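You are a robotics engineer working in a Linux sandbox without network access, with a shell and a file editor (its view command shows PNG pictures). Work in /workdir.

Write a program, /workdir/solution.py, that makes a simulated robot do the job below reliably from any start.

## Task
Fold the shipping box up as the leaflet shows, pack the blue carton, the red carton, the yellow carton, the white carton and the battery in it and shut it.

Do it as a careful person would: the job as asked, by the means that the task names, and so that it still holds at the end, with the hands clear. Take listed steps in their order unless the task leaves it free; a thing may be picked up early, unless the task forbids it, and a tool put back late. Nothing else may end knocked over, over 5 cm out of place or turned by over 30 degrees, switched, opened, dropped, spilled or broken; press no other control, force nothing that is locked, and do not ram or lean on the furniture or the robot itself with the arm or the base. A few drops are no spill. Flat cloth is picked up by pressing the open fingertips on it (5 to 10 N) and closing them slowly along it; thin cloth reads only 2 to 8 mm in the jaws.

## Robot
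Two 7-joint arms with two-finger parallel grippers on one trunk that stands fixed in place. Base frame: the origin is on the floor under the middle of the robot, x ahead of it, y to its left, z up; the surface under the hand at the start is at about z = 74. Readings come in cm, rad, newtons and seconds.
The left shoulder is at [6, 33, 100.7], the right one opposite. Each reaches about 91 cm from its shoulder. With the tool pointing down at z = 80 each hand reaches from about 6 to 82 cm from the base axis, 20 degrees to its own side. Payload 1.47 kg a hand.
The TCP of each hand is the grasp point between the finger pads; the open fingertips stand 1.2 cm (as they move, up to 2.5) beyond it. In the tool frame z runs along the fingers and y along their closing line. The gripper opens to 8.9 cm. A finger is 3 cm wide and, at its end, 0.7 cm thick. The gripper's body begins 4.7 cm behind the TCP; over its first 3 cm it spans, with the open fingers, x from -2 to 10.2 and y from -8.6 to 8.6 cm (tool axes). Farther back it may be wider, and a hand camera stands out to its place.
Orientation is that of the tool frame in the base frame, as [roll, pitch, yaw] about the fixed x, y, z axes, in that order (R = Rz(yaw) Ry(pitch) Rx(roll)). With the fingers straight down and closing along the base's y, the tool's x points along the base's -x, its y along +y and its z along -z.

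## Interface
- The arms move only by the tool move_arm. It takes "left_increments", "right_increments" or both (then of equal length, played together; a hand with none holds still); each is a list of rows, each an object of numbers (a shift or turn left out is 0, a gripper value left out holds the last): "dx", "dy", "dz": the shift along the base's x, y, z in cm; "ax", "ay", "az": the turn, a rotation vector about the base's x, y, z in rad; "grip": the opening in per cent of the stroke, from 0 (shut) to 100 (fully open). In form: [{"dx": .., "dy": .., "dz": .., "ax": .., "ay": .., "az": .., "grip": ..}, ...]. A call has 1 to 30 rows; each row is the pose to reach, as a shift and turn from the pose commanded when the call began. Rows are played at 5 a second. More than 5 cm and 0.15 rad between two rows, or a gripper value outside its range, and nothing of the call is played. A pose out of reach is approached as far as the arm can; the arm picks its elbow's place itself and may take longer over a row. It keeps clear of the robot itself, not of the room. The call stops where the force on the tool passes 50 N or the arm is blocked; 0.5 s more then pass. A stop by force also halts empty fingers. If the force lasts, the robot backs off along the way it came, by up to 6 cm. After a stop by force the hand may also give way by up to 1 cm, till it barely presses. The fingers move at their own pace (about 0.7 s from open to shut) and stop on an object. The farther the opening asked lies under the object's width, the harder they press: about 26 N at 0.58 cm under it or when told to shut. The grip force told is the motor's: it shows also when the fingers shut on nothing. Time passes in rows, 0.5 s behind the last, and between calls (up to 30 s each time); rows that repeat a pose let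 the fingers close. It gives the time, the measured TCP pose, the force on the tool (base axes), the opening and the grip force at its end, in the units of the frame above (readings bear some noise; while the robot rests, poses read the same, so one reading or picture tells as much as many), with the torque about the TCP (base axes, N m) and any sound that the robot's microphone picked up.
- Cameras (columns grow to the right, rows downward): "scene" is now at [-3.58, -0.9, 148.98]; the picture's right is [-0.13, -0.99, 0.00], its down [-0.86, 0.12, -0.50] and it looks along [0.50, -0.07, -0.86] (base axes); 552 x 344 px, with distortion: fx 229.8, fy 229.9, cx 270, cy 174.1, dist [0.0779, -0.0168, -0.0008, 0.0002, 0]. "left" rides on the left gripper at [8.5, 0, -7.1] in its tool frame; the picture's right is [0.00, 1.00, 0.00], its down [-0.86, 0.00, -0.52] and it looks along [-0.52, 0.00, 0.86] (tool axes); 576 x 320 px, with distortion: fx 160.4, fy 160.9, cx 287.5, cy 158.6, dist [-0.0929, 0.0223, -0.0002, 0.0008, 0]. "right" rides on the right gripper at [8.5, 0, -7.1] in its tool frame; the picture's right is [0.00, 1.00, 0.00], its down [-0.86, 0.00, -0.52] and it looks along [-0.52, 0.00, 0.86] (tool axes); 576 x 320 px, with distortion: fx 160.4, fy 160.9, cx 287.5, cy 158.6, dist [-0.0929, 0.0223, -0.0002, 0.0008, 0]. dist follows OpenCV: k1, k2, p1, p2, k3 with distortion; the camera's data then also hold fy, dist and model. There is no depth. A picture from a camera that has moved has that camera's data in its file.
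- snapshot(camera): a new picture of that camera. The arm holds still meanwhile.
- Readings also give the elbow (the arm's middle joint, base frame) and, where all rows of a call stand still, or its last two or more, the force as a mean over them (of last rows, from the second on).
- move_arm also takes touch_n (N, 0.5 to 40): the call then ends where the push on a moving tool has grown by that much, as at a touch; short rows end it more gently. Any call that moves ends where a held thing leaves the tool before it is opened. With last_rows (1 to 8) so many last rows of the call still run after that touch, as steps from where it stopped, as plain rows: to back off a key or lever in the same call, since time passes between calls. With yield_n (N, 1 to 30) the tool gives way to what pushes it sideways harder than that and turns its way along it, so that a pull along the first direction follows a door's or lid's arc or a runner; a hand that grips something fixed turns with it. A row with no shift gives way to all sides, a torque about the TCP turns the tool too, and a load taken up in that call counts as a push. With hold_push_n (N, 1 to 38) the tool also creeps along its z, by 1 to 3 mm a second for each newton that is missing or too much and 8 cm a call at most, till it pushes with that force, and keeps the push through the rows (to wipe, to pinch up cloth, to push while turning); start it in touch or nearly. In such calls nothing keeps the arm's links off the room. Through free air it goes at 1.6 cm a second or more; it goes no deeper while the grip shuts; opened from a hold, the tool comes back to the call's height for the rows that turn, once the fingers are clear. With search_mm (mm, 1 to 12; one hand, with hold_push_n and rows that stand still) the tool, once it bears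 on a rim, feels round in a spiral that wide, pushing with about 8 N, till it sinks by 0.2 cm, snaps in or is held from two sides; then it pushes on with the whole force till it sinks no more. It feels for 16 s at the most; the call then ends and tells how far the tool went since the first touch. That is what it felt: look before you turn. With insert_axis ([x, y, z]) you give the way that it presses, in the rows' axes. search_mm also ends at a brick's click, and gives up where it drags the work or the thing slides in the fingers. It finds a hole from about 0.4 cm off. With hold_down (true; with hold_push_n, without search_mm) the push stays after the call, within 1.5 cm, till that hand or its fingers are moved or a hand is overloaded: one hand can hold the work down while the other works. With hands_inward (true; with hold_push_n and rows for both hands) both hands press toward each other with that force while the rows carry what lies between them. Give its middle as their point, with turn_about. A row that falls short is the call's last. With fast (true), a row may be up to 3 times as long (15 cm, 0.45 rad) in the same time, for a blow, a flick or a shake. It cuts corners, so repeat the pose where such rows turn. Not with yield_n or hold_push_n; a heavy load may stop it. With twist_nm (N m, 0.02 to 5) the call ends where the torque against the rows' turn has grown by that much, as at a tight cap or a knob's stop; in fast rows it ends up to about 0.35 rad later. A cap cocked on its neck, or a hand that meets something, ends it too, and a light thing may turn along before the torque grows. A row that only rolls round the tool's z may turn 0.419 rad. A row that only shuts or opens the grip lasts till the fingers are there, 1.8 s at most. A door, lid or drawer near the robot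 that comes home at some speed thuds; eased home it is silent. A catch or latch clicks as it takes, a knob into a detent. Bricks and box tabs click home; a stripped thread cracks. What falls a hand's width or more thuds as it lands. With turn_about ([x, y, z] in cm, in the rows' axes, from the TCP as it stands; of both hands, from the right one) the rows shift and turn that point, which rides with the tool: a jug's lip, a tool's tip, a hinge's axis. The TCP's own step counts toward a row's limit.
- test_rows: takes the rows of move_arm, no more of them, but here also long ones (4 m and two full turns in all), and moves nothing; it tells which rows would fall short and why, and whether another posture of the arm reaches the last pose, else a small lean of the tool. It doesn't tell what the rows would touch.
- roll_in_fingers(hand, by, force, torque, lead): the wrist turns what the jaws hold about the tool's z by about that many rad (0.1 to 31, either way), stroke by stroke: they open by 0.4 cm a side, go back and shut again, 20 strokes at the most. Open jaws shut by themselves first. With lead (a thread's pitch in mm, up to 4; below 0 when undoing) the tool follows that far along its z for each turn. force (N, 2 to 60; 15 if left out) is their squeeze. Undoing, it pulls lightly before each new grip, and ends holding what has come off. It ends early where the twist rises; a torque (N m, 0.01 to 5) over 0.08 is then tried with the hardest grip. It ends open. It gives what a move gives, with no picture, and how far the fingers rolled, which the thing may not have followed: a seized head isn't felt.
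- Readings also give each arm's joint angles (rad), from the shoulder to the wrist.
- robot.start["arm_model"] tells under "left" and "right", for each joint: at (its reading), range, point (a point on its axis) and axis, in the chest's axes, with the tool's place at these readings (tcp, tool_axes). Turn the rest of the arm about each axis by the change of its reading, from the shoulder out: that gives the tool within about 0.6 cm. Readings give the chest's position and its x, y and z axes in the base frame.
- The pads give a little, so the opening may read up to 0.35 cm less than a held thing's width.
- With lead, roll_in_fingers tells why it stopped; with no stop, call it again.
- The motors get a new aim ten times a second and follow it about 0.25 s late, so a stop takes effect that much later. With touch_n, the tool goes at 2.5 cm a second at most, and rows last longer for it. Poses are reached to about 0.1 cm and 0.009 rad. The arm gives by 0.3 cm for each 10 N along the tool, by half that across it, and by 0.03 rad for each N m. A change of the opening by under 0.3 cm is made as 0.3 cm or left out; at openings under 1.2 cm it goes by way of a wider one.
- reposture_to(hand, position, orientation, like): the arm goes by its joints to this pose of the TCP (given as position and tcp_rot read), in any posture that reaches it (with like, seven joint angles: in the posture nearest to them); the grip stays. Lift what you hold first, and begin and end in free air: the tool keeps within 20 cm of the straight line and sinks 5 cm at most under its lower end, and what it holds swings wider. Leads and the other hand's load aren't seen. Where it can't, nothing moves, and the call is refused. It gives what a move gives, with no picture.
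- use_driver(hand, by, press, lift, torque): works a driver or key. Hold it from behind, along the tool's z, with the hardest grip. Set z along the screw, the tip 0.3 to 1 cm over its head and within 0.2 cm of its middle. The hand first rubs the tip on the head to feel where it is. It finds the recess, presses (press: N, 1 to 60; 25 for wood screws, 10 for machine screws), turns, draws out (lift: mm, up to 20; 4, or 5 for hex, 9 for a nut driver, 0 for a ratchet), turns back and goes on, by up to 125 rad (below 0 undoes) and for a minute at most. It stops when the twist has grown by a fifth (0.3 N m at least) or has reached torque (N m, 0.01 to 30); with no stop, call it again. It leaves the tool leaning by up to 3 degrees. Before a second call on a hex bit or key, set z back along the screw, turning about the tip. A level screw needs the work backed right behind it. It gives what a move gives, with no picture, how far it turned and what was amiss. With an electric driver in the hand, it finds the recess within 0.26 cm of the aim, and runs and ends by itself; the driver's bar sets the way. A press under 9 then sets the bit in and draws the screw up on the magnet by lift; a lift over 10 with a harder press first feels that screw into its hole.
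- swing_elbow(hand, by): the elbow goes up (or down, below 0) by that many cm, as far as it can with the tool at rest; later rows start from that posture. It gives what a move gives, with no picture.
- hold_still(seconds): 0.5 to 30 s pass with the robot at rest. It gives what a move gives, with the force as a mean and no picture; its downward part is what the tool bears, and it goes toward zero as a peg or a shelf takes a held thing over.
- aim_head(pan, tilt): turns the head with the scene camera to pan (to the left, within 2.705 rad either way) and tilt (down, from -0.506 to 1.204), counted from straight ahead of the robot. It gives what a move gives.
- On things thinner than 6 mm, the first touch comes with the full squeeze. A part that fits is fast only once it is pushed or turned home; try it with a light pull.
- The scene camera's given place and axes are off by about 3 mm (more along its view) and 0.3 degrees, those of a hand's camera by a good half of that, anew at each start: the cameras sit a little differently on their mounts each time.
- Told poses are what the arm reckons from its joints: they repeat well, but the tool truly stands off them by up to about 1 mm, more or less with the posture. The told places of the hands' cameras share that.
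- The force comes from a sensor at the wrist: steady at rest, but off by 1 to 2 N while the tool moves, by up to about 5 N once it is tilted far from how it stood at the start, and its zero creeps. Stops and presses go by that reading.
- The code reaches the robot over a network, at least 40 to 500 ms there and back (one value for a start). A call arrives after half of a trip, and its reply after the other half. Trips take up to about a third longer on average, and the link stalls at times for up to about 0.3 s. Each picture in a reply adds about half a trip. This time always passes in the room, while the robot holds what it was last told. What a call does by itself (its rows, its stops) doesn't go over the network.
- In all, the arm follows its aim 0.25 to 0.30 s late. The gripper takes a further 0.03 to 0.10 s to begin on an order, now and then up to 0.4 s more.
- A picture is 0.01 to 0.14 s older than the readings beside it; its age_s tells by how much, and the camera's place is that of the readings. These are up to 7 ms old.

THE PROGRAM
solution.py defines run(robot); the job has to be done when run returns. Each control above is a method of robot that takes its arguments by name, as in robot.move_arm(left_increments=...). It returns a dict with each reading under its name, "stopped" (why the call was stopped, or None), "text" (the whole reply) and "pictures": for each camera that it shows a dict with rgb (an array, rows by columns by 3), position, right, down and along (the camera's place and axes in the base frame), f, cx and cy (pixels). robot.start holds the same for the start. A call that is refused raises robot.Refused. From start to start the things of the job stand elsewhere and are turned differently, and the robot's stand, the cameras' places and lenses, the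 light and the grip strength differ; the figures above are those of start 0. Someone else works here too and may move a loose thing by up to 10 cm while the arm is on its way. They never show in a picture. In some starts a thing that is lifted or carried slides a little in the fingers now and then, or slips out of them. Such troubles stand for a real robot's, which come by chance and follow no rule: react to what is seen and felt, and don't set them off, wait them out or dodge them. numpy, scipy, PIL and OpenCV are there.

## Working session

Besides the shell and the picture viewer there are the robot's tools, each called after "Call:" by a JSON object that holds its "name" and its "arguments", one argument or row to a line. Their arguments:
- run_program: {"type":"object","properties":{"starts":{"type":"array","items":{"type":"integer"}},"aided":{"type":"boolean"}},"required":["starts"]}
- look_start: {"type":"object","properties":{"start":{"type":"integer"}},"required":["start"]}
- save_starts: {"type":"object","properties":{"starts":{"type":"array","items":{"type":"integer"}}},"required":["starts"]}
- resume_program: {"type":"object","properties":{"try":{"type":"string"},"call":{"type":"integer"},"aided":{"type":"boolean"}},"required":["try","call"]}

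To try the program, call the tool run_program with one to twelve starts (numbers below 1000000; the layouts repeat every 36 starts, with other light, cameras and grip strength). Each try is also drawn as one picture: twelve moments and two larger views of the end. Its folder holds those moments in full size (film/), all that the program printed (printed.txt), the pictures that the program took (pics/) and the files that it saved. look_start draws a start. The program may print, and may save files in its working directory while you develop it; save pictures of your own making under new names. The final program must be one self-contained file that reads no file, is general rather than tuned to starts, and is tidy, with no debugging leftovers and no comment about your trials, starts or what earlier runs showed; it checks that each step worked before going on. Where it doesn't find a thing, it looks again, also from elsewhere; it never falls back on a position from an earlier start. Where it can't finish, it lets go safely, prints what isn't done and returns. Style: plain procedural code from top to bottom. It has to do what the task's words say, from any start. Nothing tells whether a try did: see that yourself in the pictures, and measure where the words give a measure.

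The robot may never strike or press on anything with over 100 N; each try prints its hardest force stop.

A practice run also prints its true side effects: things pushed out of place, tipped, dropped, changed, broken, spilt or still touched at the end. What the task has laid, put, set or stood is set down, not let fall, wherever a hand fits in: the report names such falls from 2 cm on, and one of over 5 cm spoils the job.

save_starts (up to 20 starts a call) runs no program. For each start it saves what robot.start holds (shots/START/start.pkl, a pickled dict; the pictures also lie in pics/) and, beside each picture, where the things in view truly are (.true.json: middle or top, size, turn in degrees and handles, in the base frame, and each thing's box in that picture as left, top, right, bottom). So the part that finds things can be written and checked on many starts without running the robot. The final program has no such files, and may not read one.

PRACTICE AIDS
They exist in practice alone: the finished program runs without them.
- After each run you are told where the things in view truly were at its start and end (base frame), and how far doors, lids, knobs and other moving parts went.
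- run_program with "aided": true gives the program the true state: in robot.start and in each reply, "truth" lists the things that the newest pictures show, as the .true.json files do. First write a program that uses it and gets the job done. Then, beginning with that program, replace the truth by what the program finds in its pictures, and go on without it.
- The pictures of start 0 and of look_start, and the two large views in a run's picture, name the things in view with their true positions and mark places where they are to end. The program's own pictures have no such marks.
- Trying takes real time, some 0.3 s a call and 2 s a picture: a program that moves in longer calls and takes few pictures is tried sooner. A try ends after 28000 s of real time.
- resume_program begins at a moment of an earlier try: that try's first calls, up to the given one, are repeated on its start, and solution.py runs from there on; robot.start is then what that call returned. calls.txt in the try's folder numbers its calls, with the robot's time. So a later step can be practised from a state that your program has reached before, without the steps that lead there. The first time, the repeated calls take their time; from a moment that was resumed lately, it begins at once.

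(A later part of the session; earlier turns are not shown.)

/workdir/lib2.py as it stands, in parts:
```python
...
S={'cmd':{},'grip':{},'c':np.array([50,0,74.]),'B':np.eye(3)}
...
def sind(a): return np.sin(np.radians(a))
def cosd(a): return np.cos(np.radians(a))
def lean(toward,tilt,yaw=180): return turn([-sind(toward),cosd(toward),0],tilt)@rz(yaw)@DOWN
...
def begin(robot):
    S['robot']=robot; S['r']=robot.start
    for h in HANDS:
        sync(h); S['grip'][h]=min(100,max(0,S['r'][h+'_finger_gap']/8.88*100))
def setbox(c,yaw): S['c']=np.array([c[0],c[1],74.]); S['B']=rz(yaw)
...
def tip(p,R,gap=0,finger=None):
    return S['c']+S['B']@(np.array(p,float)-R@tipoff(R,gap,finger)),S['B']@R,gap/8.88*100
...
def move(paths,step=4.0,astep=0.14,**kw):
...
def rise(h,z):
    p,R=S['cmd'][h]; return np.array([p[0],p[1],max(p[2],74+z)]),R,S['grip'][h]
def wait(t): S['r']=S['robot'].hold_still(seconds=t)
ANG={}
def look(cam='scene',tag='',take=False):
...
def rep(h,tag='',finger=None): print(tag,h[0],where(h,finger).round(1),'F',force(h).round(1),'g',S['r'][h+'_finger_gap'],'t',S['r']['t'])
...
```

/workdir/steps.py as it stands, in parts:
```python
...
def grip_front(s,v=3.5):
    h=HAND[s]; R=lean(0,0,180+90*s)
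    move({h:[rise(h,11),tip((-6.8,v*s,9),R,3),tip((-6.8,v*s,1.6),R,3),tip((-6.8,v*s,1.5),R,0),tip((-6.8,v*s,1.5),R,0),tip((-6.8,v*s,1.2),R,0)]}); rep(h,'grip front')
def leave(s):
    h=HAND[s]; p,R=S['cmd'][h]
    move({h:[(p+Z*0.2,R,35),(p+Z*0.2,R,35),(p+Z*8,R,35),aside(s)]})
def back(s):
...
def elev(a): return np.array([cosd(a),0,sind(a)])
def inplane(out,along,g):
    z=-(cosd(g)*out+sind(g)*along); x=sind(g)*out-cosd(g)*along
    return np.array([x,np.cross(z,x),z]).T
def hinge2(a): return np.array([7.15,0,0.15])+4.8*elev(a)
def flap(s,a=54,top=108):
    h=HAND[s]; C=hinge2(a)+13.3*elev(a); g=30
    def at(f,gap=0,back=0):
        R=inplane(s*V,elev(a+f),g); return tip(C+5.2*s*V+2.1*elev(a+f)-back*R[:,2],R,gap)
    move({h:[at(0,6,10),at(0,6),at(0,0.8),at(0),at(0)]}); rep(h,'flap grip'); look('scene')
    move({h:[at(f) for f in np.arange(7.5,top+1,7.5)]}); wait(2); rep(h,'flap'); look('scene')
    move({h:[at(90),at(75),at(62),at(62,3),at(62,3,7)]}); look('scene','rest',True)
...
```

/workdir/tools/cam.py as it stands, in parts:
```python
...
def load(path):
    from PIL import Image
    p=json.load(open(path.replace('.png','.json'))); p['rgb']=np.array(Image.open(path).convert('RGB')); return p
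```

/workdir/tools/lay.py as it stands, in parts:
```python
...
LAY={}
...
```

View /workdir/view/leaflet.png

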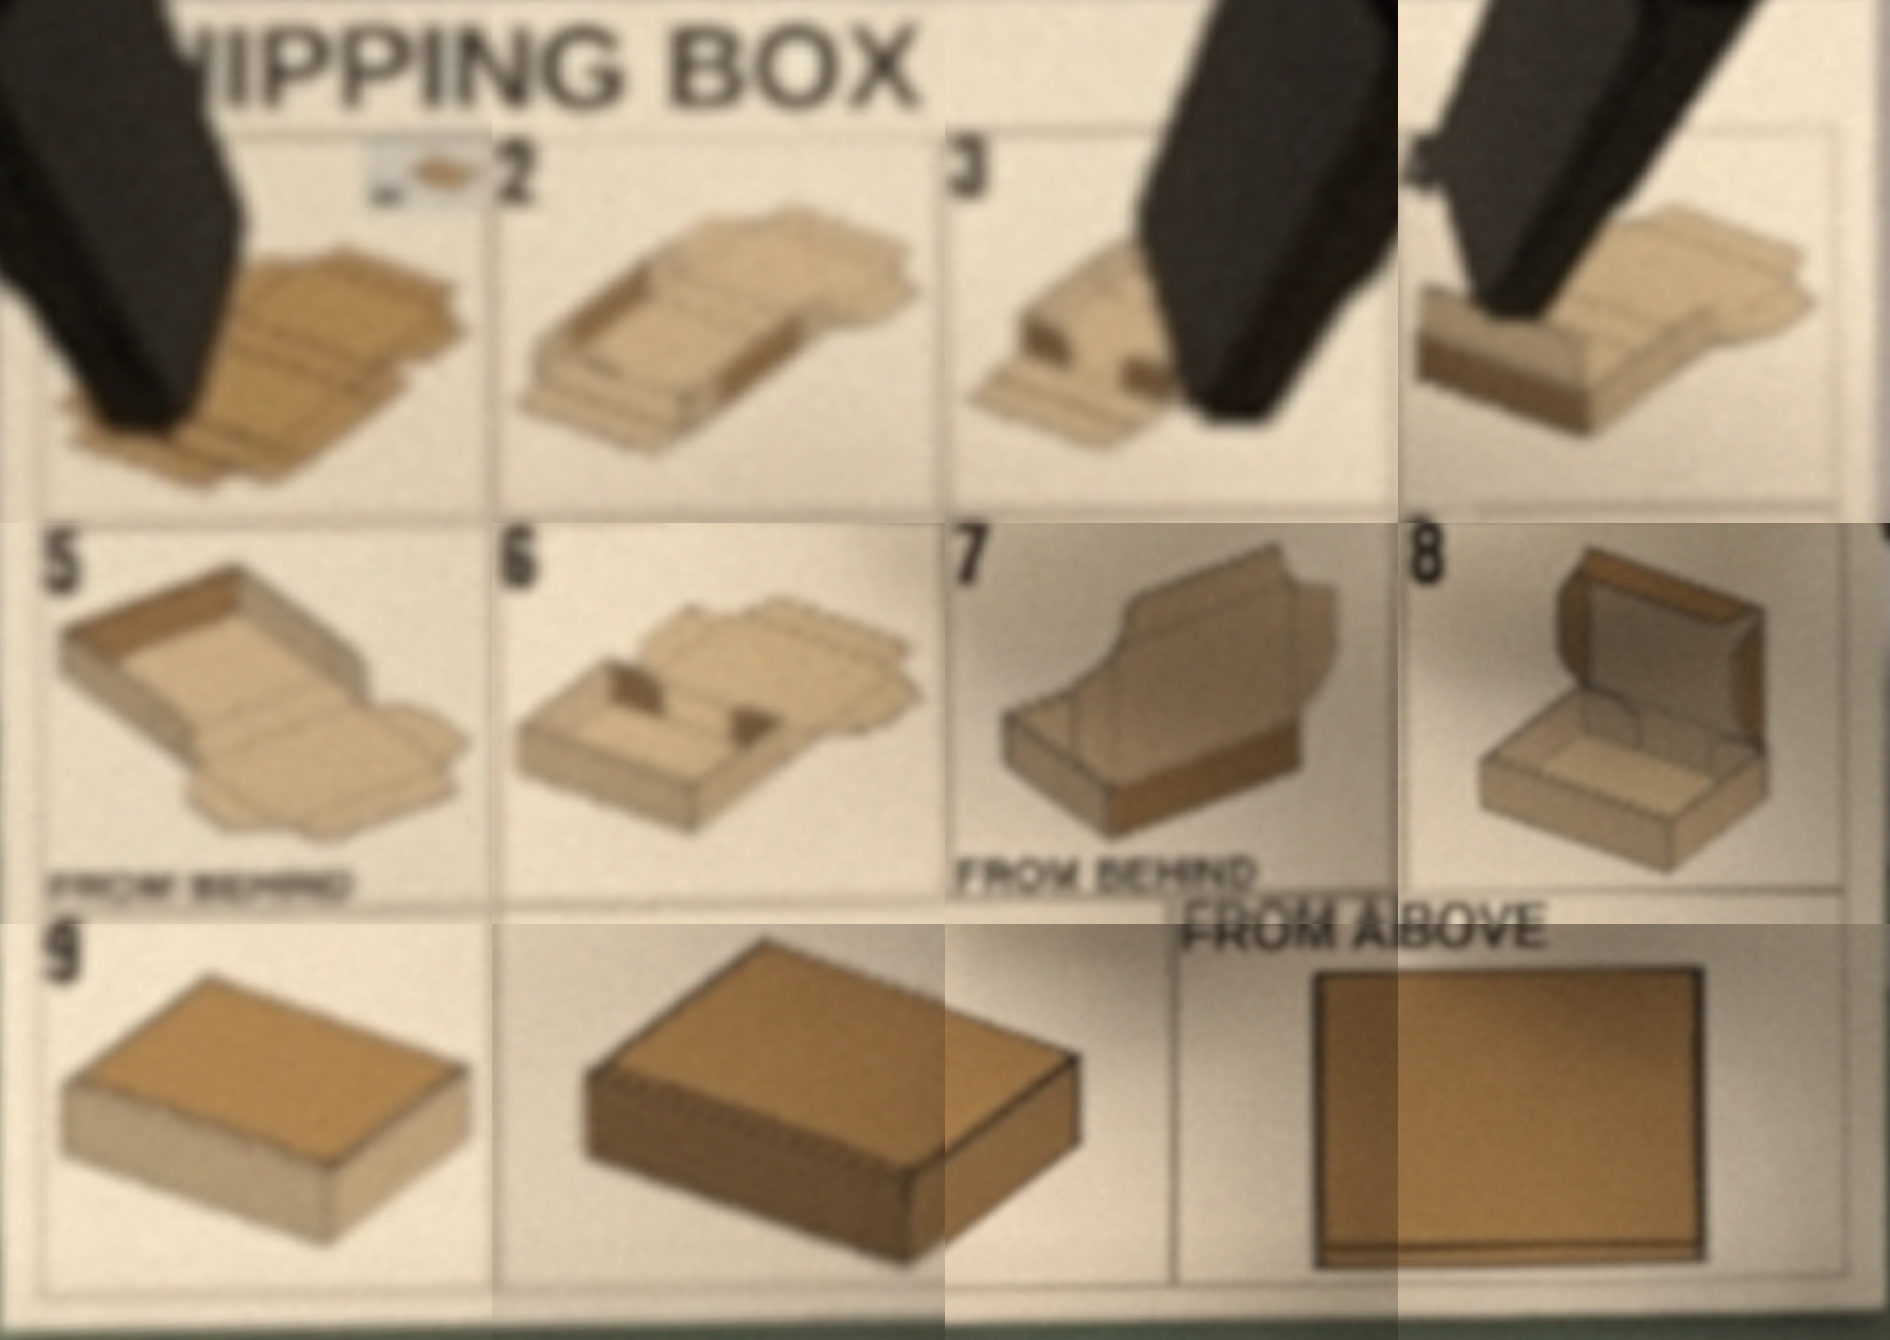

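```bash
cd /workdir; cat tools/lay.py; python3 tools/lay.py; cat tools/kin.py; cat tools/cam.py; cat tools/rect.py tools/mont.py
```

```text
import json,numpy as np
LAY={}
for s in range(36):
    T={}
    for c in ['scene','left','right']:
        d=json.load(open(f'/workdir/shots/{s}/pics/000_{c}.true.json'))
        for t in d['things']: T[(t['name'],tuple(t.get('centre',t.get('top'))))]=t
    L=list(T.values()); b=[t for t in L if t['name']=='shipping box']
    LAY[s]=dict(box=(b[0]['centre'][0],b[0]['centre'][1],(b[0]['yaw']+90+180)%360-180) if b else None,
      items=[t for t in L if t['name'] in('carton','battery')],other=[t for t in L if t['name'] not in('carton','battery') and 'shipping' not in t['name']])
if __name__=='__main__':
    for s,l in LAY.items():
        if not l['box']: print(s,None); continue
        x,y,a=l['box']; c,si=np.cos(np.radians(a)),np.sin(np.radians(a))
        f=lambda t:((t['centre'][0]-x)*c+(t['centre'][1]-y)*si,-(t['centre'][0]-x)*si+(t['centre'][1]-y)*c)
        print('%2d (%.0f,%3.0f,%3.0f)'%(s,x,y,a),' '.join('%s(%3.0f,%3.0f)'%(('%.0f'%t['size'][0]),*f(t)) for t in l['items']),'|',' '.join('%s(%.0f,%.0f)'%(t['name'][:3],*f(t)) for t in l['other'] if abs(f(t)[1])<38))
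 0 (50, -1,-20) 9( -5,-31) 9(-24, 20) 6( -4,-19) 5(  8, 35) 5(  7, 23) | pol(-23,32)
 1 (39, -0, 15) 9( 14,-33) 9( -0, 19) 6( -1,-28) 5( 29, 17) 5( 21, 17) | pol(8,31) oil(10,37) dus(24,31)
 2 (41, -1, 28) 9(-20,-18) 9( 14, 18) 6( 21,-22) 5( 30, 17) 5(  7, 33) | pol(16,34) dus(32,31)
 3 (48, -8, -9) 9( 11,-17) 9(-10, 25) 6( -2,-21) 5( 11, 24) 5( 19, 21) | 
 4 (50,  6, -6) 9( -9,-25) 9( -6, 19) 6(  6,-21) 5(  9, 21) 5( 20, 21) | pol(-15,30)
 5 (58, -2,  2) 9( 25,-25) 9(  1, 24) 6(  6,-24) 5(  5, 32) 5( 15, 20) | 
 6 (49,  8,-10) 9( 22,-26) 9(  1, 25) 6( -1,-22) 5( 11, 33) 5( 12, 18) | pol(-11,38)
 7 (50,  9, 29) 9(-17,-13) 9( 19, 26) 6( -4,-20) 5( 12, 20) 5(  3, 26) | pol(14,36)
 8 (44,  0,  2) 9(-13,-31) 9( -2, 18) 6( -0,-19) 5(  5, 31) 5( 15, 26) | pol(-3,37)
 9 (56,  6,-20) 9( 32,-10) 9(-10, 20) 6( 21,-17) 5(-17, 26) 5(  3, 19) | pol(-19,31) pic(-27,32) oil(-21,37)
10 (52, -1,-20) 9( -3,-20) 9( 17, 23) 6( 38,  1) 5( 26, 26) 5(  3, 26) | pol(-15,35) pic(-23,36)
11 (58, -2, -1) 9( -7,-19) 9(-13, 19) 6(  9,-20) 5(-11, 28) 5( 14, 18) | 
12 (45,  8, -3) 9( 10,-27) 9( -3, 18) 6( 28,-19) 5( 22, 23) 5( -5, 27) | pol(-3,34) pic(-10,37)
13 (54,-14, 15) 9( -0,-28) 9( 29, 17) 6(  8,-19) 5(  5, 36) 5( 18, 26) | 
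14 (52, -3,-18) 9(  5,-22) 9(-11, 20) 6( -8,-26) 5(-19, 26) 5(  8, 21) | pol(-20,35)
15 (54,  9, 21) 9(-13,-19) 9( 31, 18) 6(  3,-24) 5( 18, 20) 5(  9, 29) | pol(10,37)
16 (61,-20, -8) 9(-11,-19) 9( -6, 25) 6(  5,-18) 5( -3, 36) 5(  7, 30) | 
17 (51,  6,-12) 9(  5,-24) 9( -2, 19) 6( 18,-26) 5( -7, 25) 5( 11, 21) | pol(-14,29) pic(-21,31)
18 (57, -4,-28) 9( 16,-30) 9(-18, 15) 6(  4,-24) 5(  1, 21) 5(  3, 29) | pol(-19,30) pic(-27,30)
19 (57,  8, -9) 9( -3,-21) 9(-20, 26) 6( 11,-18) 5( 16, 29) 5(  9, 21) | pol(-14,37)
20 (45,-12,-10) 9( -4,-24) 9( -8, 23) 6(  8,-22) 5( 11, 32) 5( 16, 17) | pol(-12,37)
21 (47,  8,-20) 9(  0,-29) 9(-20, 12) 6( 12,-24) 5( -6, 23) 5( 12, 28) | 
22 (46, -0, 19) 9(  2,-21) 9( -5, 32) 6(-13,-24) 5( 12, 27) 5( 24, 17) | pol(5,37)
23 (49, -4,  1) 9( -8,-18) 9(-10, 26) 6( 20,-23) 5(  4, 27) 5(  3, 20) | 
24 (50,-12,  2) 9( -3,-22) 9(-12, 22) 6(-14,-19) 5( 10, 22) 5(  2, 21) | 
25 (51, -5,-39) 9(  7,-22) 9(-10, 21) 6( 32,-16) 5(  2, 22) 5(-26, 15) | pol(-29,24)
26 (43, -6, -5) 9( 22,-19) 9( -6, 24) 6( 10,-20) 5(  5, 30) 5( 20, 36) | 
27 (46, -1, -3) 9( -3,-27) 9( -2, 27) 6( 11,-26) 5( 13, 19) 5( 11, 25) | pol(-4,37)
28 (58,  0,  1) 9(  8,-21) 9( -0, 26) 6( -1,-28) 5(  6, 21) 5( 22, 20) | pol(-3,37)
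29 (46,  4, -9) 9(  5,-26) 9( -8, 19) 6( -7,-21) 5( 20, 25) 5( 10, 18) | pol(-8,37)
30 (46, -5, -1) 9(  2,-22) 9(-10, 21) 6( 14,-19) 5(  1, 25) 5( 12, 27) | pol(-8,37)
31 (48, -5, 19) 9(  1,-28) 9( -6, 26) 6(  9,-20) 5( 30, 28) 5(  7, 28) | 
32 (45,-10, 15) 9(  2,-19) 9( -4, 28) 6( 16,-27) 5(  6, 20) 5( 11, 27) | 
33 (56, -8, 16) 9( 20,-27) 9( -6, 23) 6(  6,-22) 5( 13, 20) 5(  2, 19) | 
34 (50,  6,-34) 9(  1,-29) 9( -3, 32) 6( 16,-20) 5( -4, 20) 5(-21, -0) | pol(-29,23)
35 (56,  6,-32) 9(  7,-22) 9(-20, 19) 6( 31,-13) 5(-13, 23) 5(  0, 26) | pol(-24,27) oil(-28,32) pic(-32,26)
import numpy as np, pickle
from scipy.spatial.transform import Rotation as Rot
def rodr(a,t):
    K=np.array([[0,-a[2],a[1]],[a[2],0,-a[0]],[-a[1],a[0],0]]); return np.eye(3)+np.sin(t)*K+(1-np.cos(t))*K@K
class Arm:
    def __init__(s,m):
        s.q0=np.array(m['at']); s.lo,s.hi=np.array(m['range']).T; s.P=np.array(m['point'])+[0,0,100.7]
        s.A=np.array(m['axis']); s.A/=np.linalg.norm(s.A,axis=1)[:,None]
        s.t=np.array(m['tcp'])+[0,0,100.7]; s.R=Rot.from_matrix(np.array(m['tool_axes']).T).as_matrix()
    def fk(s,q):
        R=np.eye(3);t=np.zeros(3);P=[];A=[]
        for i in range(7):
            P.append(R@s.P[i]+t);A.append(R@s.A[i])
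            Ri=rodr(s.A[i],q[i]-s.q0[i]); t=t+R@(s.P[i]-Ri@s.P[i]); R=R@Ri
        return R@s.t+t,R@s.R,np.array(P),np.array(A)
    def ik(s,p,R,q,it=60,mid=0.0):
        q=np.array(q,float)
        for k in range(it):
            t,Rr,P,A=s.fk(q); e=np.r_[(p-t)/30,Rot.from_matrix(R@Rr.T).as_rotvec()]
            if np.abs(e).max()<1e-3: break
            J=np.r_[np.cross(A,t-P).T/30,A.T]
            free=np.ones(7)
            for _ in range(3):
                Jf=J*free; dq=Jf.T@np.linalg.solve(Jf@Jf.T+1e-3*np.eye(6),e)
                bad=((q<=s.lo+1e-6)&(dq<0))|((q>=s.hi-1e-6)&(dq>0))
                if not bad.any(): break
                free[bad]=0
            q=np.clip(q+dq*min(1,0.3/max(1e-9,np.abs(dq).max())),s.lo,s.hi)
        return q,np.linalg.norm(e[:3])*30,np.linalg.norm(e[3:])
_d=pickle.load(open('/workdir/shots/0/start.pkl','rb'))
ARM={h:Arm(_d['arm_model'][h]) for h in ('left','right')}
if __name__=='__main__':
    np.set_printoptions(precision=2,suppress=True,linewidth=200)
    print(ARM['right'].fk([1.536,0.091,-1.129,2.166,0.101,0.941,-1.222])[:3])
    for s in range(36):
        d=pickle.load(open(f'/workdir/shots/{s}/start.pkl','rb'))
        print(s,*[(np.array(d[h+'_position']).round().astype(int).tolist(),np.array(d[h+'_tcp_rot']).round(1).tolist(),np.array(d[h+'_joint angles']).round(1).tolist()) for h in ARM])
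import numpy as np, cv2, json, pickle
def K(p): return np.array([[p['f'],0,p['cx']],[0,p.get('fy',p['f']),p['cy']],[0,0,1.]])
def axes(p): return np.array([p['right'],p['down'],p['along']],float)
def ray(p,uv):
    n=cv2.undistortPoints(np.array(uv,float).reshape(-1,1,2),K(p),np.array(p['dist'],float)).reshape(-1,2)
    return np.c_[n,np.ones(len(n))]@axes(p)
def onplane(p,uv,z):
    d=ray(p,uv); o=np.array(p['position'],float)
    return o+d*((z-o[2])/d[:,2])[:,None]
def project(p,X):
    Xc=(np.array(X,float).reshape(-1,3)-np.array(p['position']))@axes(p).T
    x=Xc[:,0]/Xc[:,2];y=Xc[:,1]/Xc[:,2];r=x*x+y*y
    k1,k2,p1,p2,k3=p['dist']
    g=1+k1*r+k2*r*r+k3*r**3
    return np.c_[p['f']*(x*g+2*p1*x*y+p2*(r+2*x*x))+p['cx'],p.get('fy',p['f'])*(y*g+p1*(r+2*y*y)+2*p2*x*y)+p['cy']]
def load(path):
    from PIL import Image
    p=json.load(open(path.replace('.png','.json'))); p['rgb']=np.array(Image.open(path).convert('RGB')); return p
import sys; sys.path.insert(0,'/workdir/tools')
from cam import *
from PIL import Image
def rect(f,c,yaw,ur,vr,z=74.3,sc=80,grid=1):
    p=load(f); a=np.radians(yaw);B=np.array([[np.cos(a),-np.sin(a),0],[np.sin(a),np.cos(a),0],[0,0,1]])
    U,V=np.meshgrid(np.arange(ur[1]*sc,ur[0]*sc,-1)/sc,np.arange(vr[1]*sc,vr[0]*sc,-1)/sc,indexing='ij')
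    P=np.array([c[0],c[1],z])+np.stack([U,V,0*U],-1)@B.T
    uv=project(p,P.reshape(-1,3)).reshape(U.shape+(2,)).astype(np.float32)
    im=cv2.remap(p['rgb'],uv[...,0],uv[...,1],cv2.INTER_CUBIC)
    for k in np.arange(np.ceil(ur[0]),ur[1],grid):
        y=int((ur[1]-k)*sc); cv2.line(im,(0,y),(25,y),(255,255,255),1); cv2.putText(im,'%g'%k,(28,y+4),0,0.45,(255,255,255))
    for k in np.arange(np.ceil(vr[0]),vr[1],grid):
        x=int((vr[1]-k)*sc); cv2.line(im,(x,0),(x,15),(255,255,255),1); cv2.putText(im,'%g'%k,(x-8,30),0,0.45,(255,255,255))
    return im
import sys
from PIL import Image
# mont.py out cols scale [r] files
out,cols,sc=sys.argv[1],int(sys.argv[2]),float(sys.argv[3]); fs=sys.argv[4:]
rot=fs[0]=='r'
if rot: fs=fs[1:]
ims=[Image.open(f).convert('RGB') for f in fs]
ims=[m.rotate(180) if rot and 'scene' not in f else m for m,f in zip(ims,fs)]
ims=[m.resize((int(m.width*sc),int(m.height*sc)),Image.LANCZOS) for m in ims]
W=max(m.width for m in ims);H=max(m.height for m in ims)
o=Image.new('RGB',(W*cols,H*((len(ims)+cols-1)//cols)))
from PIL import ImageDraw
for i,m in enumerate(ims):
    ImageDraw.Draw(m).text((3,3),fs[i].split('/')[-1],fill=(255,255,0))
    o.paste(m,((i%cols)*W,(i//cols)*H))
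o.save(out)
```

```bash
cd /workdir; ls shots/0 shots/0/pics runs/035_start26 runs/035_start26/film; python3 -c "
import json,glob
f=glob.glob('shots/16/pics/*scene*.true.json')[0]
d=json.load(open(f))
for t in (d['things'] if isinstance(d,dict) else d): print(t)
"
```

```text
runs/035_start26:
calls.txt
film
film.png
pics
printed.txt
solution.py

runs/035_start26/film:
00_200s.png
01_228s.png
02_261s.png
03_265s.png
04_279s.png
05_289s.png
06_293s.png
07_306s.png
08_321s.png
09_332s.png
10_345s.png
11_348s.png

shots/0:
pics
start.pkl

shots/0/pics:
000_left.json
000_left.png
000_left.true.json
000_right.json
000_right.png
000_right.true.json
000_scene.json
000_scene.png
000_scene.true.json
{'name': 'shipping box', 'centre': [61.1, -19.6, 74.1], 'size': [18.3, 14.3, 0.3], 'yaw': -98.0, 'tilt': 0, 'foot_top_z': [74.0, 74.3], 'box': [249, 150, 303, 184]}
{'name': 'carton', 'centre': [47.2, -36.5, 75.0], 'size': [8.8, 3.0, 2.1], 'yaw': -163.0, 'tilt': 0, 'foot_top_z': [74.0, 76.1], 'box': [321, 174, 345, 199]}
{'name': 'shipping box inside', 'top': [61.3, -19.6, 74.3], 'size': [15.6, 10.6], 'yaw': -98.0}
{'name': 'carton', 'centre': [58.4, 5.7, 75.0], 'size': [8.8, 3.0, 2.1], 'yaw': -1.0, 'tilt': 0, 'foot_top_z': [74.0, 76.1], 'box': [200, 172, 212, 196]}
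{'name': 'carton', 'centre': [64.0, -38.1, 74.9], 'size': [5.8, 2.4, 1.8], 'yaw': -13.0, 'tilt': 0, 'foot_top_z': [74.0, 75.8], 'box': [316, 144, 325, 158]}
{'name': 'carton', 'centre': [62.8, 16.4, 75.0], 'size': [5.2, 2.7, 2.0], 'yaw': -34.0, 'tilt': 0, 'foot_top_z': [74.0, 76.0], 'box': [165, 172, 181, 188]}
{'name': 'battery', 'centre': [72.4, 9.0, 74.8], 'size': [4.8, 2.6, 1.7], 'yaw': -35.0, 'tilt': 0, 'foot_top_z': [74.0, 75.7], 'box': [189, 153, 200, 161]}
{'name': 'shipping box inner wall', 'centre': [46.2, -17.5, 74.1], 'handles': [[44.7, -17.3, 74.1]], 'moves': 'turns', 'axis': [0.14, 0.99, 0.0], 'pivot': [48.6, -17.8, 74.1], 'now': 0.0, 'shut_open': [90.0, 0.0], 'box': [253, 192, 307, 209]}
{'name': 'shipping box right front ear', 'centre': [49.8, -29.7, 74.1], 'handles': [[47.6, -28.9, 74.1]], 'moves': 'turns', 'axis': [0.14, 0.99, 0.0], 'pivot': [52.7, -30.2, 74.1], 'now': -0.0, 'shut_open': [90.0, 0.0], 'box': [304, 178, 318, 193]}
{'name': 'shipping box wall top', 'centre': [48.9, -17.9, 74.1], 'moves': 'turns', 'axis': [0.14, 0.99, 0.0], 'pivot': [49.2, -17.9, 74.1], 'now': -0.0, 'shut_open': [90.0, 0.0], 'box': [253, 191, 305, 196]}
{'name': 'shipping box front wall', 'centre': [51.6, -18.3, 74.1], 'moves': 'turns', 'axis': [0.14, 0.99, 0.0], 'pivot': [54.0, -18.6, 74.1], 'now': -0.0, 'shut_open': [90.0, 0.0], 'box': [251, 180, 306, 195]}
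{'name': 'shipping box left front ear', 'centre': [53.1, -6.8, 74.1], 'handles': [[50.7, -7.4, 74.1]], 'moves': 'turns', 'axis': [0.14, 0.99, 0.0], 'pivot': [56.0, -7.1, 74.1], 'now': -0.0, 'shut_open': [90.0, 0.0], 'box': [238, 183, 251, 199]}
{'name': 'polish bottle', 'centre': [49.2, 27.0, 78.4], 'size': [3.2, 3.2, 8.8], 'yaw': -90.0, 'tilt': 0, 'foot_top_z': [74.0, 82.8], 'box': [124, 203, 144, 226]}
{'name': 'shipping box right side', 'centre': [59.5, -31.1, 74.1], 'moves': 'turns', 'axis': [-0.99, 0.14, 0.0], 'pivot': [59.8, -28.7, 74.1], 'now': 0.0, 'shut_open': [90.0, 0.0], 'box': [297, 150, 317, 180]}
{'name': 'pick tin', 'centre': [42.2, 30.5, 75.4], 'size': [4.2, 4.2, 2.8], 'yaw': -90.0, 'tilt': 0, 'foot_top_z': [74.0, 76.8], 'box': [112, 234, 133, 252]}
{'name': 'shipping box left side', 'centre': [62.7, -8.1, 74.1], 'moves': 'turns', 'axis': [0.99, -0.14, 0.0], 'pivot': [62.4, -10.5, 74.1], 'now': 0.0, 'shut_open': [90.0, 0.0], 'box': [237, 154, 251, 184]}
```

```bash
cd /workdir; cat >> steps.py <<'EOF'
def wing(s,a=42,top=105,g=15,w0=20):
    h=HAND[s]; e=elev(a); n=elev(a+90); C=hinge2(a)+8.76*s*V
    def at(w,gap=0,back=0):
        out=s*V*cosd(w)+n*sind(w); R=inplane(out,e,g); return tip(C+1.3*out+8.6*e-back*R[:,2],R,gap)
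    move({h:[at(w0,7,9),at(w0,7),at(w0,0.8),at(w0),at(w0)]}); rep(h,'wing grip'); look('scene')
    move({h:[at(w) for w in np.linspace(w0,top,13)[1:]]}); wait(2); rep(h,'wing'); look('scene')
    move({h:[at(80),at(58),at(58,3),at(58,3,7)]}); look('scene','rest',True)
def pack(s,c,yaw,w,u,v,along):
    h=HAND[s]; b=np.degrees(np.arctan2(S['B'][1,0],S['B'][0,0]))
    p=S['B'].T@(np.array([c[0],c[1],74])-S['c']); y0=(yaw-b+90)%180-90
    y1=0 if along=='u' else 90*np.sign(y0)
    R0=lean(0,0,y0); R1=lean(0,0,y1); P=lambda z,g:tip((p[0],p[1],z),R0,g); Q=lambda z,g:tip((u,v,z),R1,g)
    move({h:[rise(h,12),P(9,w+3),P(0.7,w+3)]})
    sh=lambda t:(t[0],t[1],0)
    move({h:[P(0.7,w+0.3),sh(P(0.7,w)),sh(P(0.7,w))]}); rep(h,'picked')
    move({h:[sh(P(7,w)),sh(Q(7,w)),sh(Q(1.6,w))]}); wait(0.5); rep(h,'over'); g=S['r'][h+'_finger_gap']
    move({h:[sh(Q(1.2,w)),sh(Q(1.02,w))]}); rep(h,'set')
    move({h:[Q(1.02,g+0.7)]*3+[Q(9,g+0.7)]}); rep(h,'free')
def vblock(s,lam,inward,back=0,gap=3.0,d=(0,0,0),bw=90):
    b=np.array([0,0.574*s,0.82]); y=np.array([-0.6,0.66*s,-0.46]); b/=np.linalg.norm(b); y-=b*(y@b); y/=np.linalg.norm(y)
    x=np.cross(y,-b); x=x*np.sign(-x[0]); R=np.array([x,np.cross(-b,x),-b]).T
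    al=bw+lam; e=elev(al); n=elev(al+90)
    B=hinge2(bw)+11.0*e-0.15*n+(8.76-inward)*s*V+np.array(d)
    p=B-1.45*x+gap/2*y+back*b
    return tip(p,R,gap)
EOF
cat lib2.py steps.py > solution.py; cat >> solution.py <<'EOF'
def run(robot):
  try:
    begin(robot); setbox((44.0,-6.2),-5.7); S['grip']['left']=0
    back(-1); a=ANG.get('back wall',42); flap(-1,a,112); wing(-1,a)
    move({'right':tip((4,-20,18),lean(-90,25,90))}); leave(1); grip_front(-1); look('scene')
    move({'left':tip((8,22,20),lean(90,35,0))}); wing(1,a)
    move({'left':tip((2,22,16),lean(0,0,0))})
    p,R=S['cmd']['right']; move({'right':[(p,R,35),(p,R,35),(p+Z*8,R,35),tip((2,-22,16),lean(0,0,0))]}); look('scene','packing',True)
    print([ (t['name'],t['centre'],t['size'],t['yaw']) for t in S['T'] if t['name'] in ('carton','battery')])
    for s,c,yaw,w,u,v,al in ITEMS:
        pack(s,c,yaw,w,u,v,al); move({HAND[s]:tip((2,22*s,14),lean(0,0,0))})
    look('scene','packed',True)
  except SystemExit: pass
EOF
python3 - <<'EOF'
import sys; sys.path.insert(0,'tools')
from lay import LAY
for t in LAY[26]['items']: print(t['name'],t['centre'],t['size'],t['yaw'])
EOF
```

```text
carton [63.1, -27.7, 75.0] [8.8, 3.0, 2.1] 95.0
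carton [39.1, 17.5, 75.0] [8.8, 3.0, 2.1] 117.0
carton [50.7, -27.2, 74.9] [5.8, 2.4, 1.8] -70.0
carton [50.8, 23.1, 75.0] [5.2, 2.7, 2.0] -21.0
battery [65.8, 28.1, 74.8] [4.8, 2.6, 1.7] -55.0
```

```bash
cd /workdir; python3 - <<'EOF'
s=open('steps.py').read()
i=s.index('def vblock')
s=s[:i]+'''def vblock(s,lam,va,na,gap,back=0,d=(0,0,0),bw=90):
    b=np.array([0,0.574*s,0.82]); y=np.array([-0.6,0.66*s,-0.46]); b/=np.linalg.norm(b); y-=b*(y@b); y/=np.linalg.norm(y)
    x=np.cross(y,-b); x=x*np.sign(-x[0]); R=np.array([x,np.cross(-b,x),-b]).T
    al=bw+lam; e=elev(al); n=elev(al+90)
    A=hinge2(bw)+9.5*e+na*n+(8.76+va)*s*V+np.array(d)
    return tip(A-1.45*x-gap/2*y+back*b,R,gap)
def both(f,**kw): return move({HAND[s]:f(s) for s in (1,-1)},**kw)
def rep2(tag): rep('left',tag); rep('right',tag); look('scene',tag)
def shut_wings():
    both(lambda s:[vblock(s,0,1.7,0,3,9,bw=33),vblock(s,0,1.7,0,3,0,bw=33)]); rep2('behind')
    both(lambda s:[vblock(s,0,1.7,np.interp(b,[33,90],[0,1.65]),3,bw=b) for b in (40,50,60,70,80,90)],step=2); rep2('raised')
    both(lambda s:[vblock(s,2,1.0,1.75,3.2),vblock(s,2,0.5,2.1,3.8),vblock(s,2,-0.1,2.4,4.2),vblock(s,2,-0.4,2.4,4.2)]); rep2('wings')
    D=lambda l:(np.interp(l,[15,55],[0,-0.4]),0,np.interp(l,[0,8,25,50],[0,-0.25,-0.25,0]))
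    for L in ((8,14,20),(26,32,38),(44,50),(56,62)):
        both(lambda s:[vblock(s,l,-0.4,2.4,4.2,d=D(l)) for l in L]); rep2('lid %d'%L[-1])
    both(lambda s:[vblock(s,62,1.0,2.4,4.2,d=D(62))]); rep2('eased')
    both(lambda s:[vblock(s,62,1.0,2.4,4.2,10,d=D(62))]); rep2('off')
'''
open('steps.py','w').write(s)
EOF
cat lib2.py steps.py > solution.py; cat >> solution.py <<'EOF'
ITEMS=[(-1,(63.1,-27.7),95,3,0.3,-5.4,'u'),(1,(39.1,17.5),117,3,0.3,5.4,'u'),(-1,(50.7,-27.2),-70,2.4,0.85,0,'v'),(1,(50.8,23.1),-21,2.7,-3.0,0,'v'),(1,(65.8,28.1),-55,2.6,4.65,0,'v')]
def run(robot):
  try:
    begin(robot); setbox((44.0,-6.2),-5.7); S['grip']['left']=0
    back(-1); a=ANG.get('back wall',42); flap(-1,a,112); wing(-1,a)
    move({'right':tip((4,-20,18),lean(-90,25,90))}); leave(1); grip_front(-1); look('scene')
    move({'left':tip((8,22,20),lean(90,35,0))}); wing(1,a)
    move({'left':tip((2,22,16),lean(0,0,0))})
    p,R=S['cmd']['right']; move({'right':[(p,R,35),(p,R,35),(p+Z*8,R,35),tip((2,-22,16),lean(0,0,0))]}); look('scene','packing',True)
    for s,c,yaw,w,u,v,al in ITEMS:
        pack(s,c,yaw,w,u,v,al); move({HAND[s]:tip((2,22*s,14),lean(0,0,0))})
    look('scene','packed',True)
    shut_wings()
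  except SystemExit: pass
EOF
```

```text
(no output)
```

Call:
{"name": "resume_program", "arguments": {
  "try": "034_start26",
  "call": 118,
  "aided": true
}}

```text
start 26: the program ran to its end; ended at 434 s after 92 calls; force stops 2, the hardest at 56 N; side effects: kit grease tipped; kit grease was pushed out of place; carton was let fall 4 cm into its place; picture: runs/036_start26/film.png
truly, at the start (base frame, cm): shipping box middle [42.8, -6.5, 74.1], turned -95.0 degrees; carton middle [63.1, -27.7, 75.0], turned 95.0 degrees; shipping box inside top [42.9, -6.5, 74.3], turned -95.0 degrees; carton middle [39.1, 17.5, 75.0], turned 117.0 degrees; carton middle [50.7, -27.2, 74.9], turned -70.0 degrees; carton middle [50.8, 23.1, 75.0], turned -21.0 degrees; battery middle [65.8, 28.1, 74.8], turned -55.0 degrees; polish bottle middle [39.2, 32.0, 78.4], turned -90.0 degrees; shipping box right back ear middle [51.3, -18.9, 74.1], turned to 0.0 degrees (shut 90.0, open 0.0); duster middle [54.8, 36.1, 76.0], its own corners [[48.4, 43.3, 76.8], [53.5, 35.3, 74.1], [51.8, 30.9, 75.9], [60.0, 44.0, 74.1]], 26% lying open; shipping box right lid wing middle [60.7, -18.6, 74.1], turned to 0.0 degrees (shut 90.0, open 0.0); oil bottle middle [39.2, 38.5, 77.8], turned -90.0 degrees; shipping box left side middle [43.8, 5.0, 74.1], turned to 0.0 degrees (shut 90.0, open 0.0); shipping box left back ear middle [53.3, 4.1, 74.1], turned to 0.0 degrees (shut 90.0, open 0.0); shipping box right side middle [41.8, -18.1, 74.1], turned to 0.0 degrees (shut 90.0, open 0.0); pick tin middle [32.2, 35.5, 75.4], turned -90.0 degrees
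truly, at the end (base frame, cm): shipping box middle [41.5, -1.3, 74.1], turned -89.0 degrees; carton middle [63.1, -27.7, 75.0], turned 95.0 degrees; shipping box inside top [41.6, -1.3, 74.3], turned -89.0 degrees; carton middle [44.9, -0.8, 75.6], turned 174.0 degrees; carton middle [42.4, -1.4, 77.5], turned -83.0 degrees; battery middle [65.8, 28.1, 74.8], turned -55.0 degrees; shipping box left side middle [41.4, 7.8, 76.6], turned to 91.1 degrees (shut 90.0, open 0.0); shipping box right side middle [41.6, -10.4, 76.6], turned to 91.6 degrees (shut 90.0, open 0.0); shipping box left back ear middle [47.9, 5.2, 76.5], turned to 96.3 degrees (shut 90.0, open 0.0); shipping box right back ear middle [48.1, -7.6, 76.5], turned to 96.0 degrees (shut 90.0, open 0.0); shipping box wall top middle [34.6, -1.4, 79.0], turned to 88.2 degrees (shut 90.0, open 0.0); shipping box right lid wing middle [58.8, -11.0, 80.3], turned to 50.2 degrees (shut 90.0, open 0.0); polish bottle middle [39.2, 32.0, 78.4], turned -90.0 degrees; shipping box left lid wing middle [59.2, 9.4, 79.1], turned to 0.1 degrees (shut 90.0, open 0.0); shipping box inner wall middle [35.0, -1.4, 76.6], turned to 90.9 degrees (shut 90.0, open 0.0); shipping box front wall middle [34.3, -1.4, 76.6], turned to 89.4 degrees (shut 90.0, open 0.0)
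truly, parts that move: shipping box right back ear turns from 90 (shut) to 0 (open) degrees: 0 at the start, 0 to 96.3 on the way, 96 at the end; shipping box right lid wing turns from 90 (shut) to 0 (open) degrees: 0 at the start, 0 to 94.2 on the way, 50.2 at the end; shipping box left side turns from 90 (shut) to 0 (open) degrees: 0 at the start, 0 to 91.3 on the way, 91.1 at the end; shipping box left back ear turns from 90 (shut) to 0 (open) degrees: 0 at the start, 0 to 96.5 on the way, 96.3 at the end; shipping box right side turns from 90 (shut) to 0 (open) degrees: 0 at the start, 0 to 91.6 on the way, 91.6 at the end; shipping box wall top turns from 90 (shut) to 0 (open) degrees: 91.6 at the start, 88.2 to 91.6 on the way, 88.2 at the end; shipping box front wall turns from 90 (shut) to 0 (open) degrees: 89.5 at the start, 89.4 to 90.5 on the way, 89.4 at the end; shipping box inner wall turns from 90 (shut) to 0 (open) degrees: 89 at the start, 89 to 90.9 on the way, 90.9 at the end
6  4.31 -0.3 ]
   SHORT right [ 8.34 -7.04  0.25]
wings l [13.2 11.9 14.4] F [-0.3 -0.1 -0.2] g 3.04 t 421.0
wings r [ 15.  -15.   14.9] F [ 0.   0.3 -0.2] g 3.04 t 421.0
  box[41.5, -1.3, 74.1] 1/0  wings: bw=25.4 flap=62.7 lbe=96.3 ls=91.1 rbe=96.0 rlw=50.2 rs=91.6
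   NOTE right hand out of reach, approached as far as the arm can: row 1 (row 1: joint 7 at its end (1 is at the shoulder); short by 2.8 cm and 0.035 rad)
   SHORT left [6.76 2.94 1.04]
   SHORT right [10.37 -6.32  1.8 ]
lid 20 l [10.8 10.6 14.3] F [-0.1 -0.1 -0.2] g 4.22 t 423.1
lid 20 r [ 14.2 -14.3  15. ] F [ 0.   0.3 -0.2] g 4.22 t 423.1
  box[41.5, -1.3, 74.1] 1/0  lid 20: bw=25.4 flap=62.7 lbe=96.3 ls=91.1 rbe=96.0 rlw=50.2 rs=91.6
   NOTE right hand out of reach, approached as far as the arm can: row 2 (row 2: joint 7 at its end (1 is at the shoulder); short by 3.0 cm and 0.035 rad)
   SHORT left [5.42 1.56 2.21]
   SHORT right [ 9.63 -4.64  3.01]
lid 38 l [ 7.   9.2 13.5] F [ 0.1 -0.3 -0.8] g 4.22 t 425.1
lid 38 r [ 11.1 -12.6  14.3] F [-0.3  0.1  0. ] g 4.22 t 425.1
  box[41.5, -1.3, 74.1] 1/0  lid 38: bw=25.4 flap=62.7 lbe=96.3 ls=91.1 rbe=96.0 rlw=50.2 rs=91.6
   NOTE right hand out of reach, approached as far as the arm can: row 1 (row 1: joint 7 at its end (1 is at the shoulder); short by 0.9 cm and 0.017 rad)
   SHORT left [4.53 1.01 2.86]
   SHORT right [ 8.2  -3.31  3.65]
lid 50 l [ 4.9  8.6 12.5] F [-0.1 -0.1  0. ] g 4.22 t 426.7
lid 50 r [  8.5 -11.2  13.3] F [-0.1  0.5  0. ] g 4.22 t 426.7
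  box[41.5, -1.3, 74.1] 1/0  lid 50: bw=25.4 iw=90.9 lbe=96.3 ls=91.1 rbe=96.0 rlw=50.2 rs=91.6 wt=88.2
   NOTE right hand out of reach, approached as far as the arm can: row 3 (row 3: joint 7 at its end (1 is at the shoulder); short by 1.2 cm and 0.017 rad)
   SHORT left [ 0.31 -0.03  1.02]
   SHORT right [ 1.17 -0.54  1.38]
lid 62 l [-0.   7.6  8.8] F [ 0.   0.6 -0.1] g 4.22 t 429.1
lid 62 r [ 0.8 -8.2  9.1] F [0.1 0.4 0.1] g 4.22 t 429.1
  box[41.5, -1.3, 74.1] 1/0  lid 62: bw=25.4 fw=89.4 iw=90.9 lbe=96.3 ls=91.1 rbe=96.0 rlw=50.2 rs=91.6 wt=88.2
eased l [-0.4  9.1  7.8] F [-0.5 -0.1 -0.2] g 4.22 t 430.8
eased r [-0.3 -9.1  7.8] F [ 0.2 -0.  -0.2] g 4.22 t 430.8
  box[41.5, -1.3, 74.1] 1/0  eased: bw=25.4 fw=89.4 iw=90.9 lbe=96.3 ls=91.1 rbe=96.0 rlw=50.2 rs=91.6 wt=88.2
off l [-0.4 14.8 15.9] F [-0.2  0.1 -0.1] g 4.19 t 432.8
off r [ -0.3 -14.8  16. ] F [ 0.1  0.4 -0.5] g 4.22 t 432.8
  box[41.5, -1.3, 74.1] 1/0  off: fw=89.4 iw=90.9 lbe=96.3 ls=91.1 rbe=96.0 rlw=50.2 rs=91.6 wt=88.2
```

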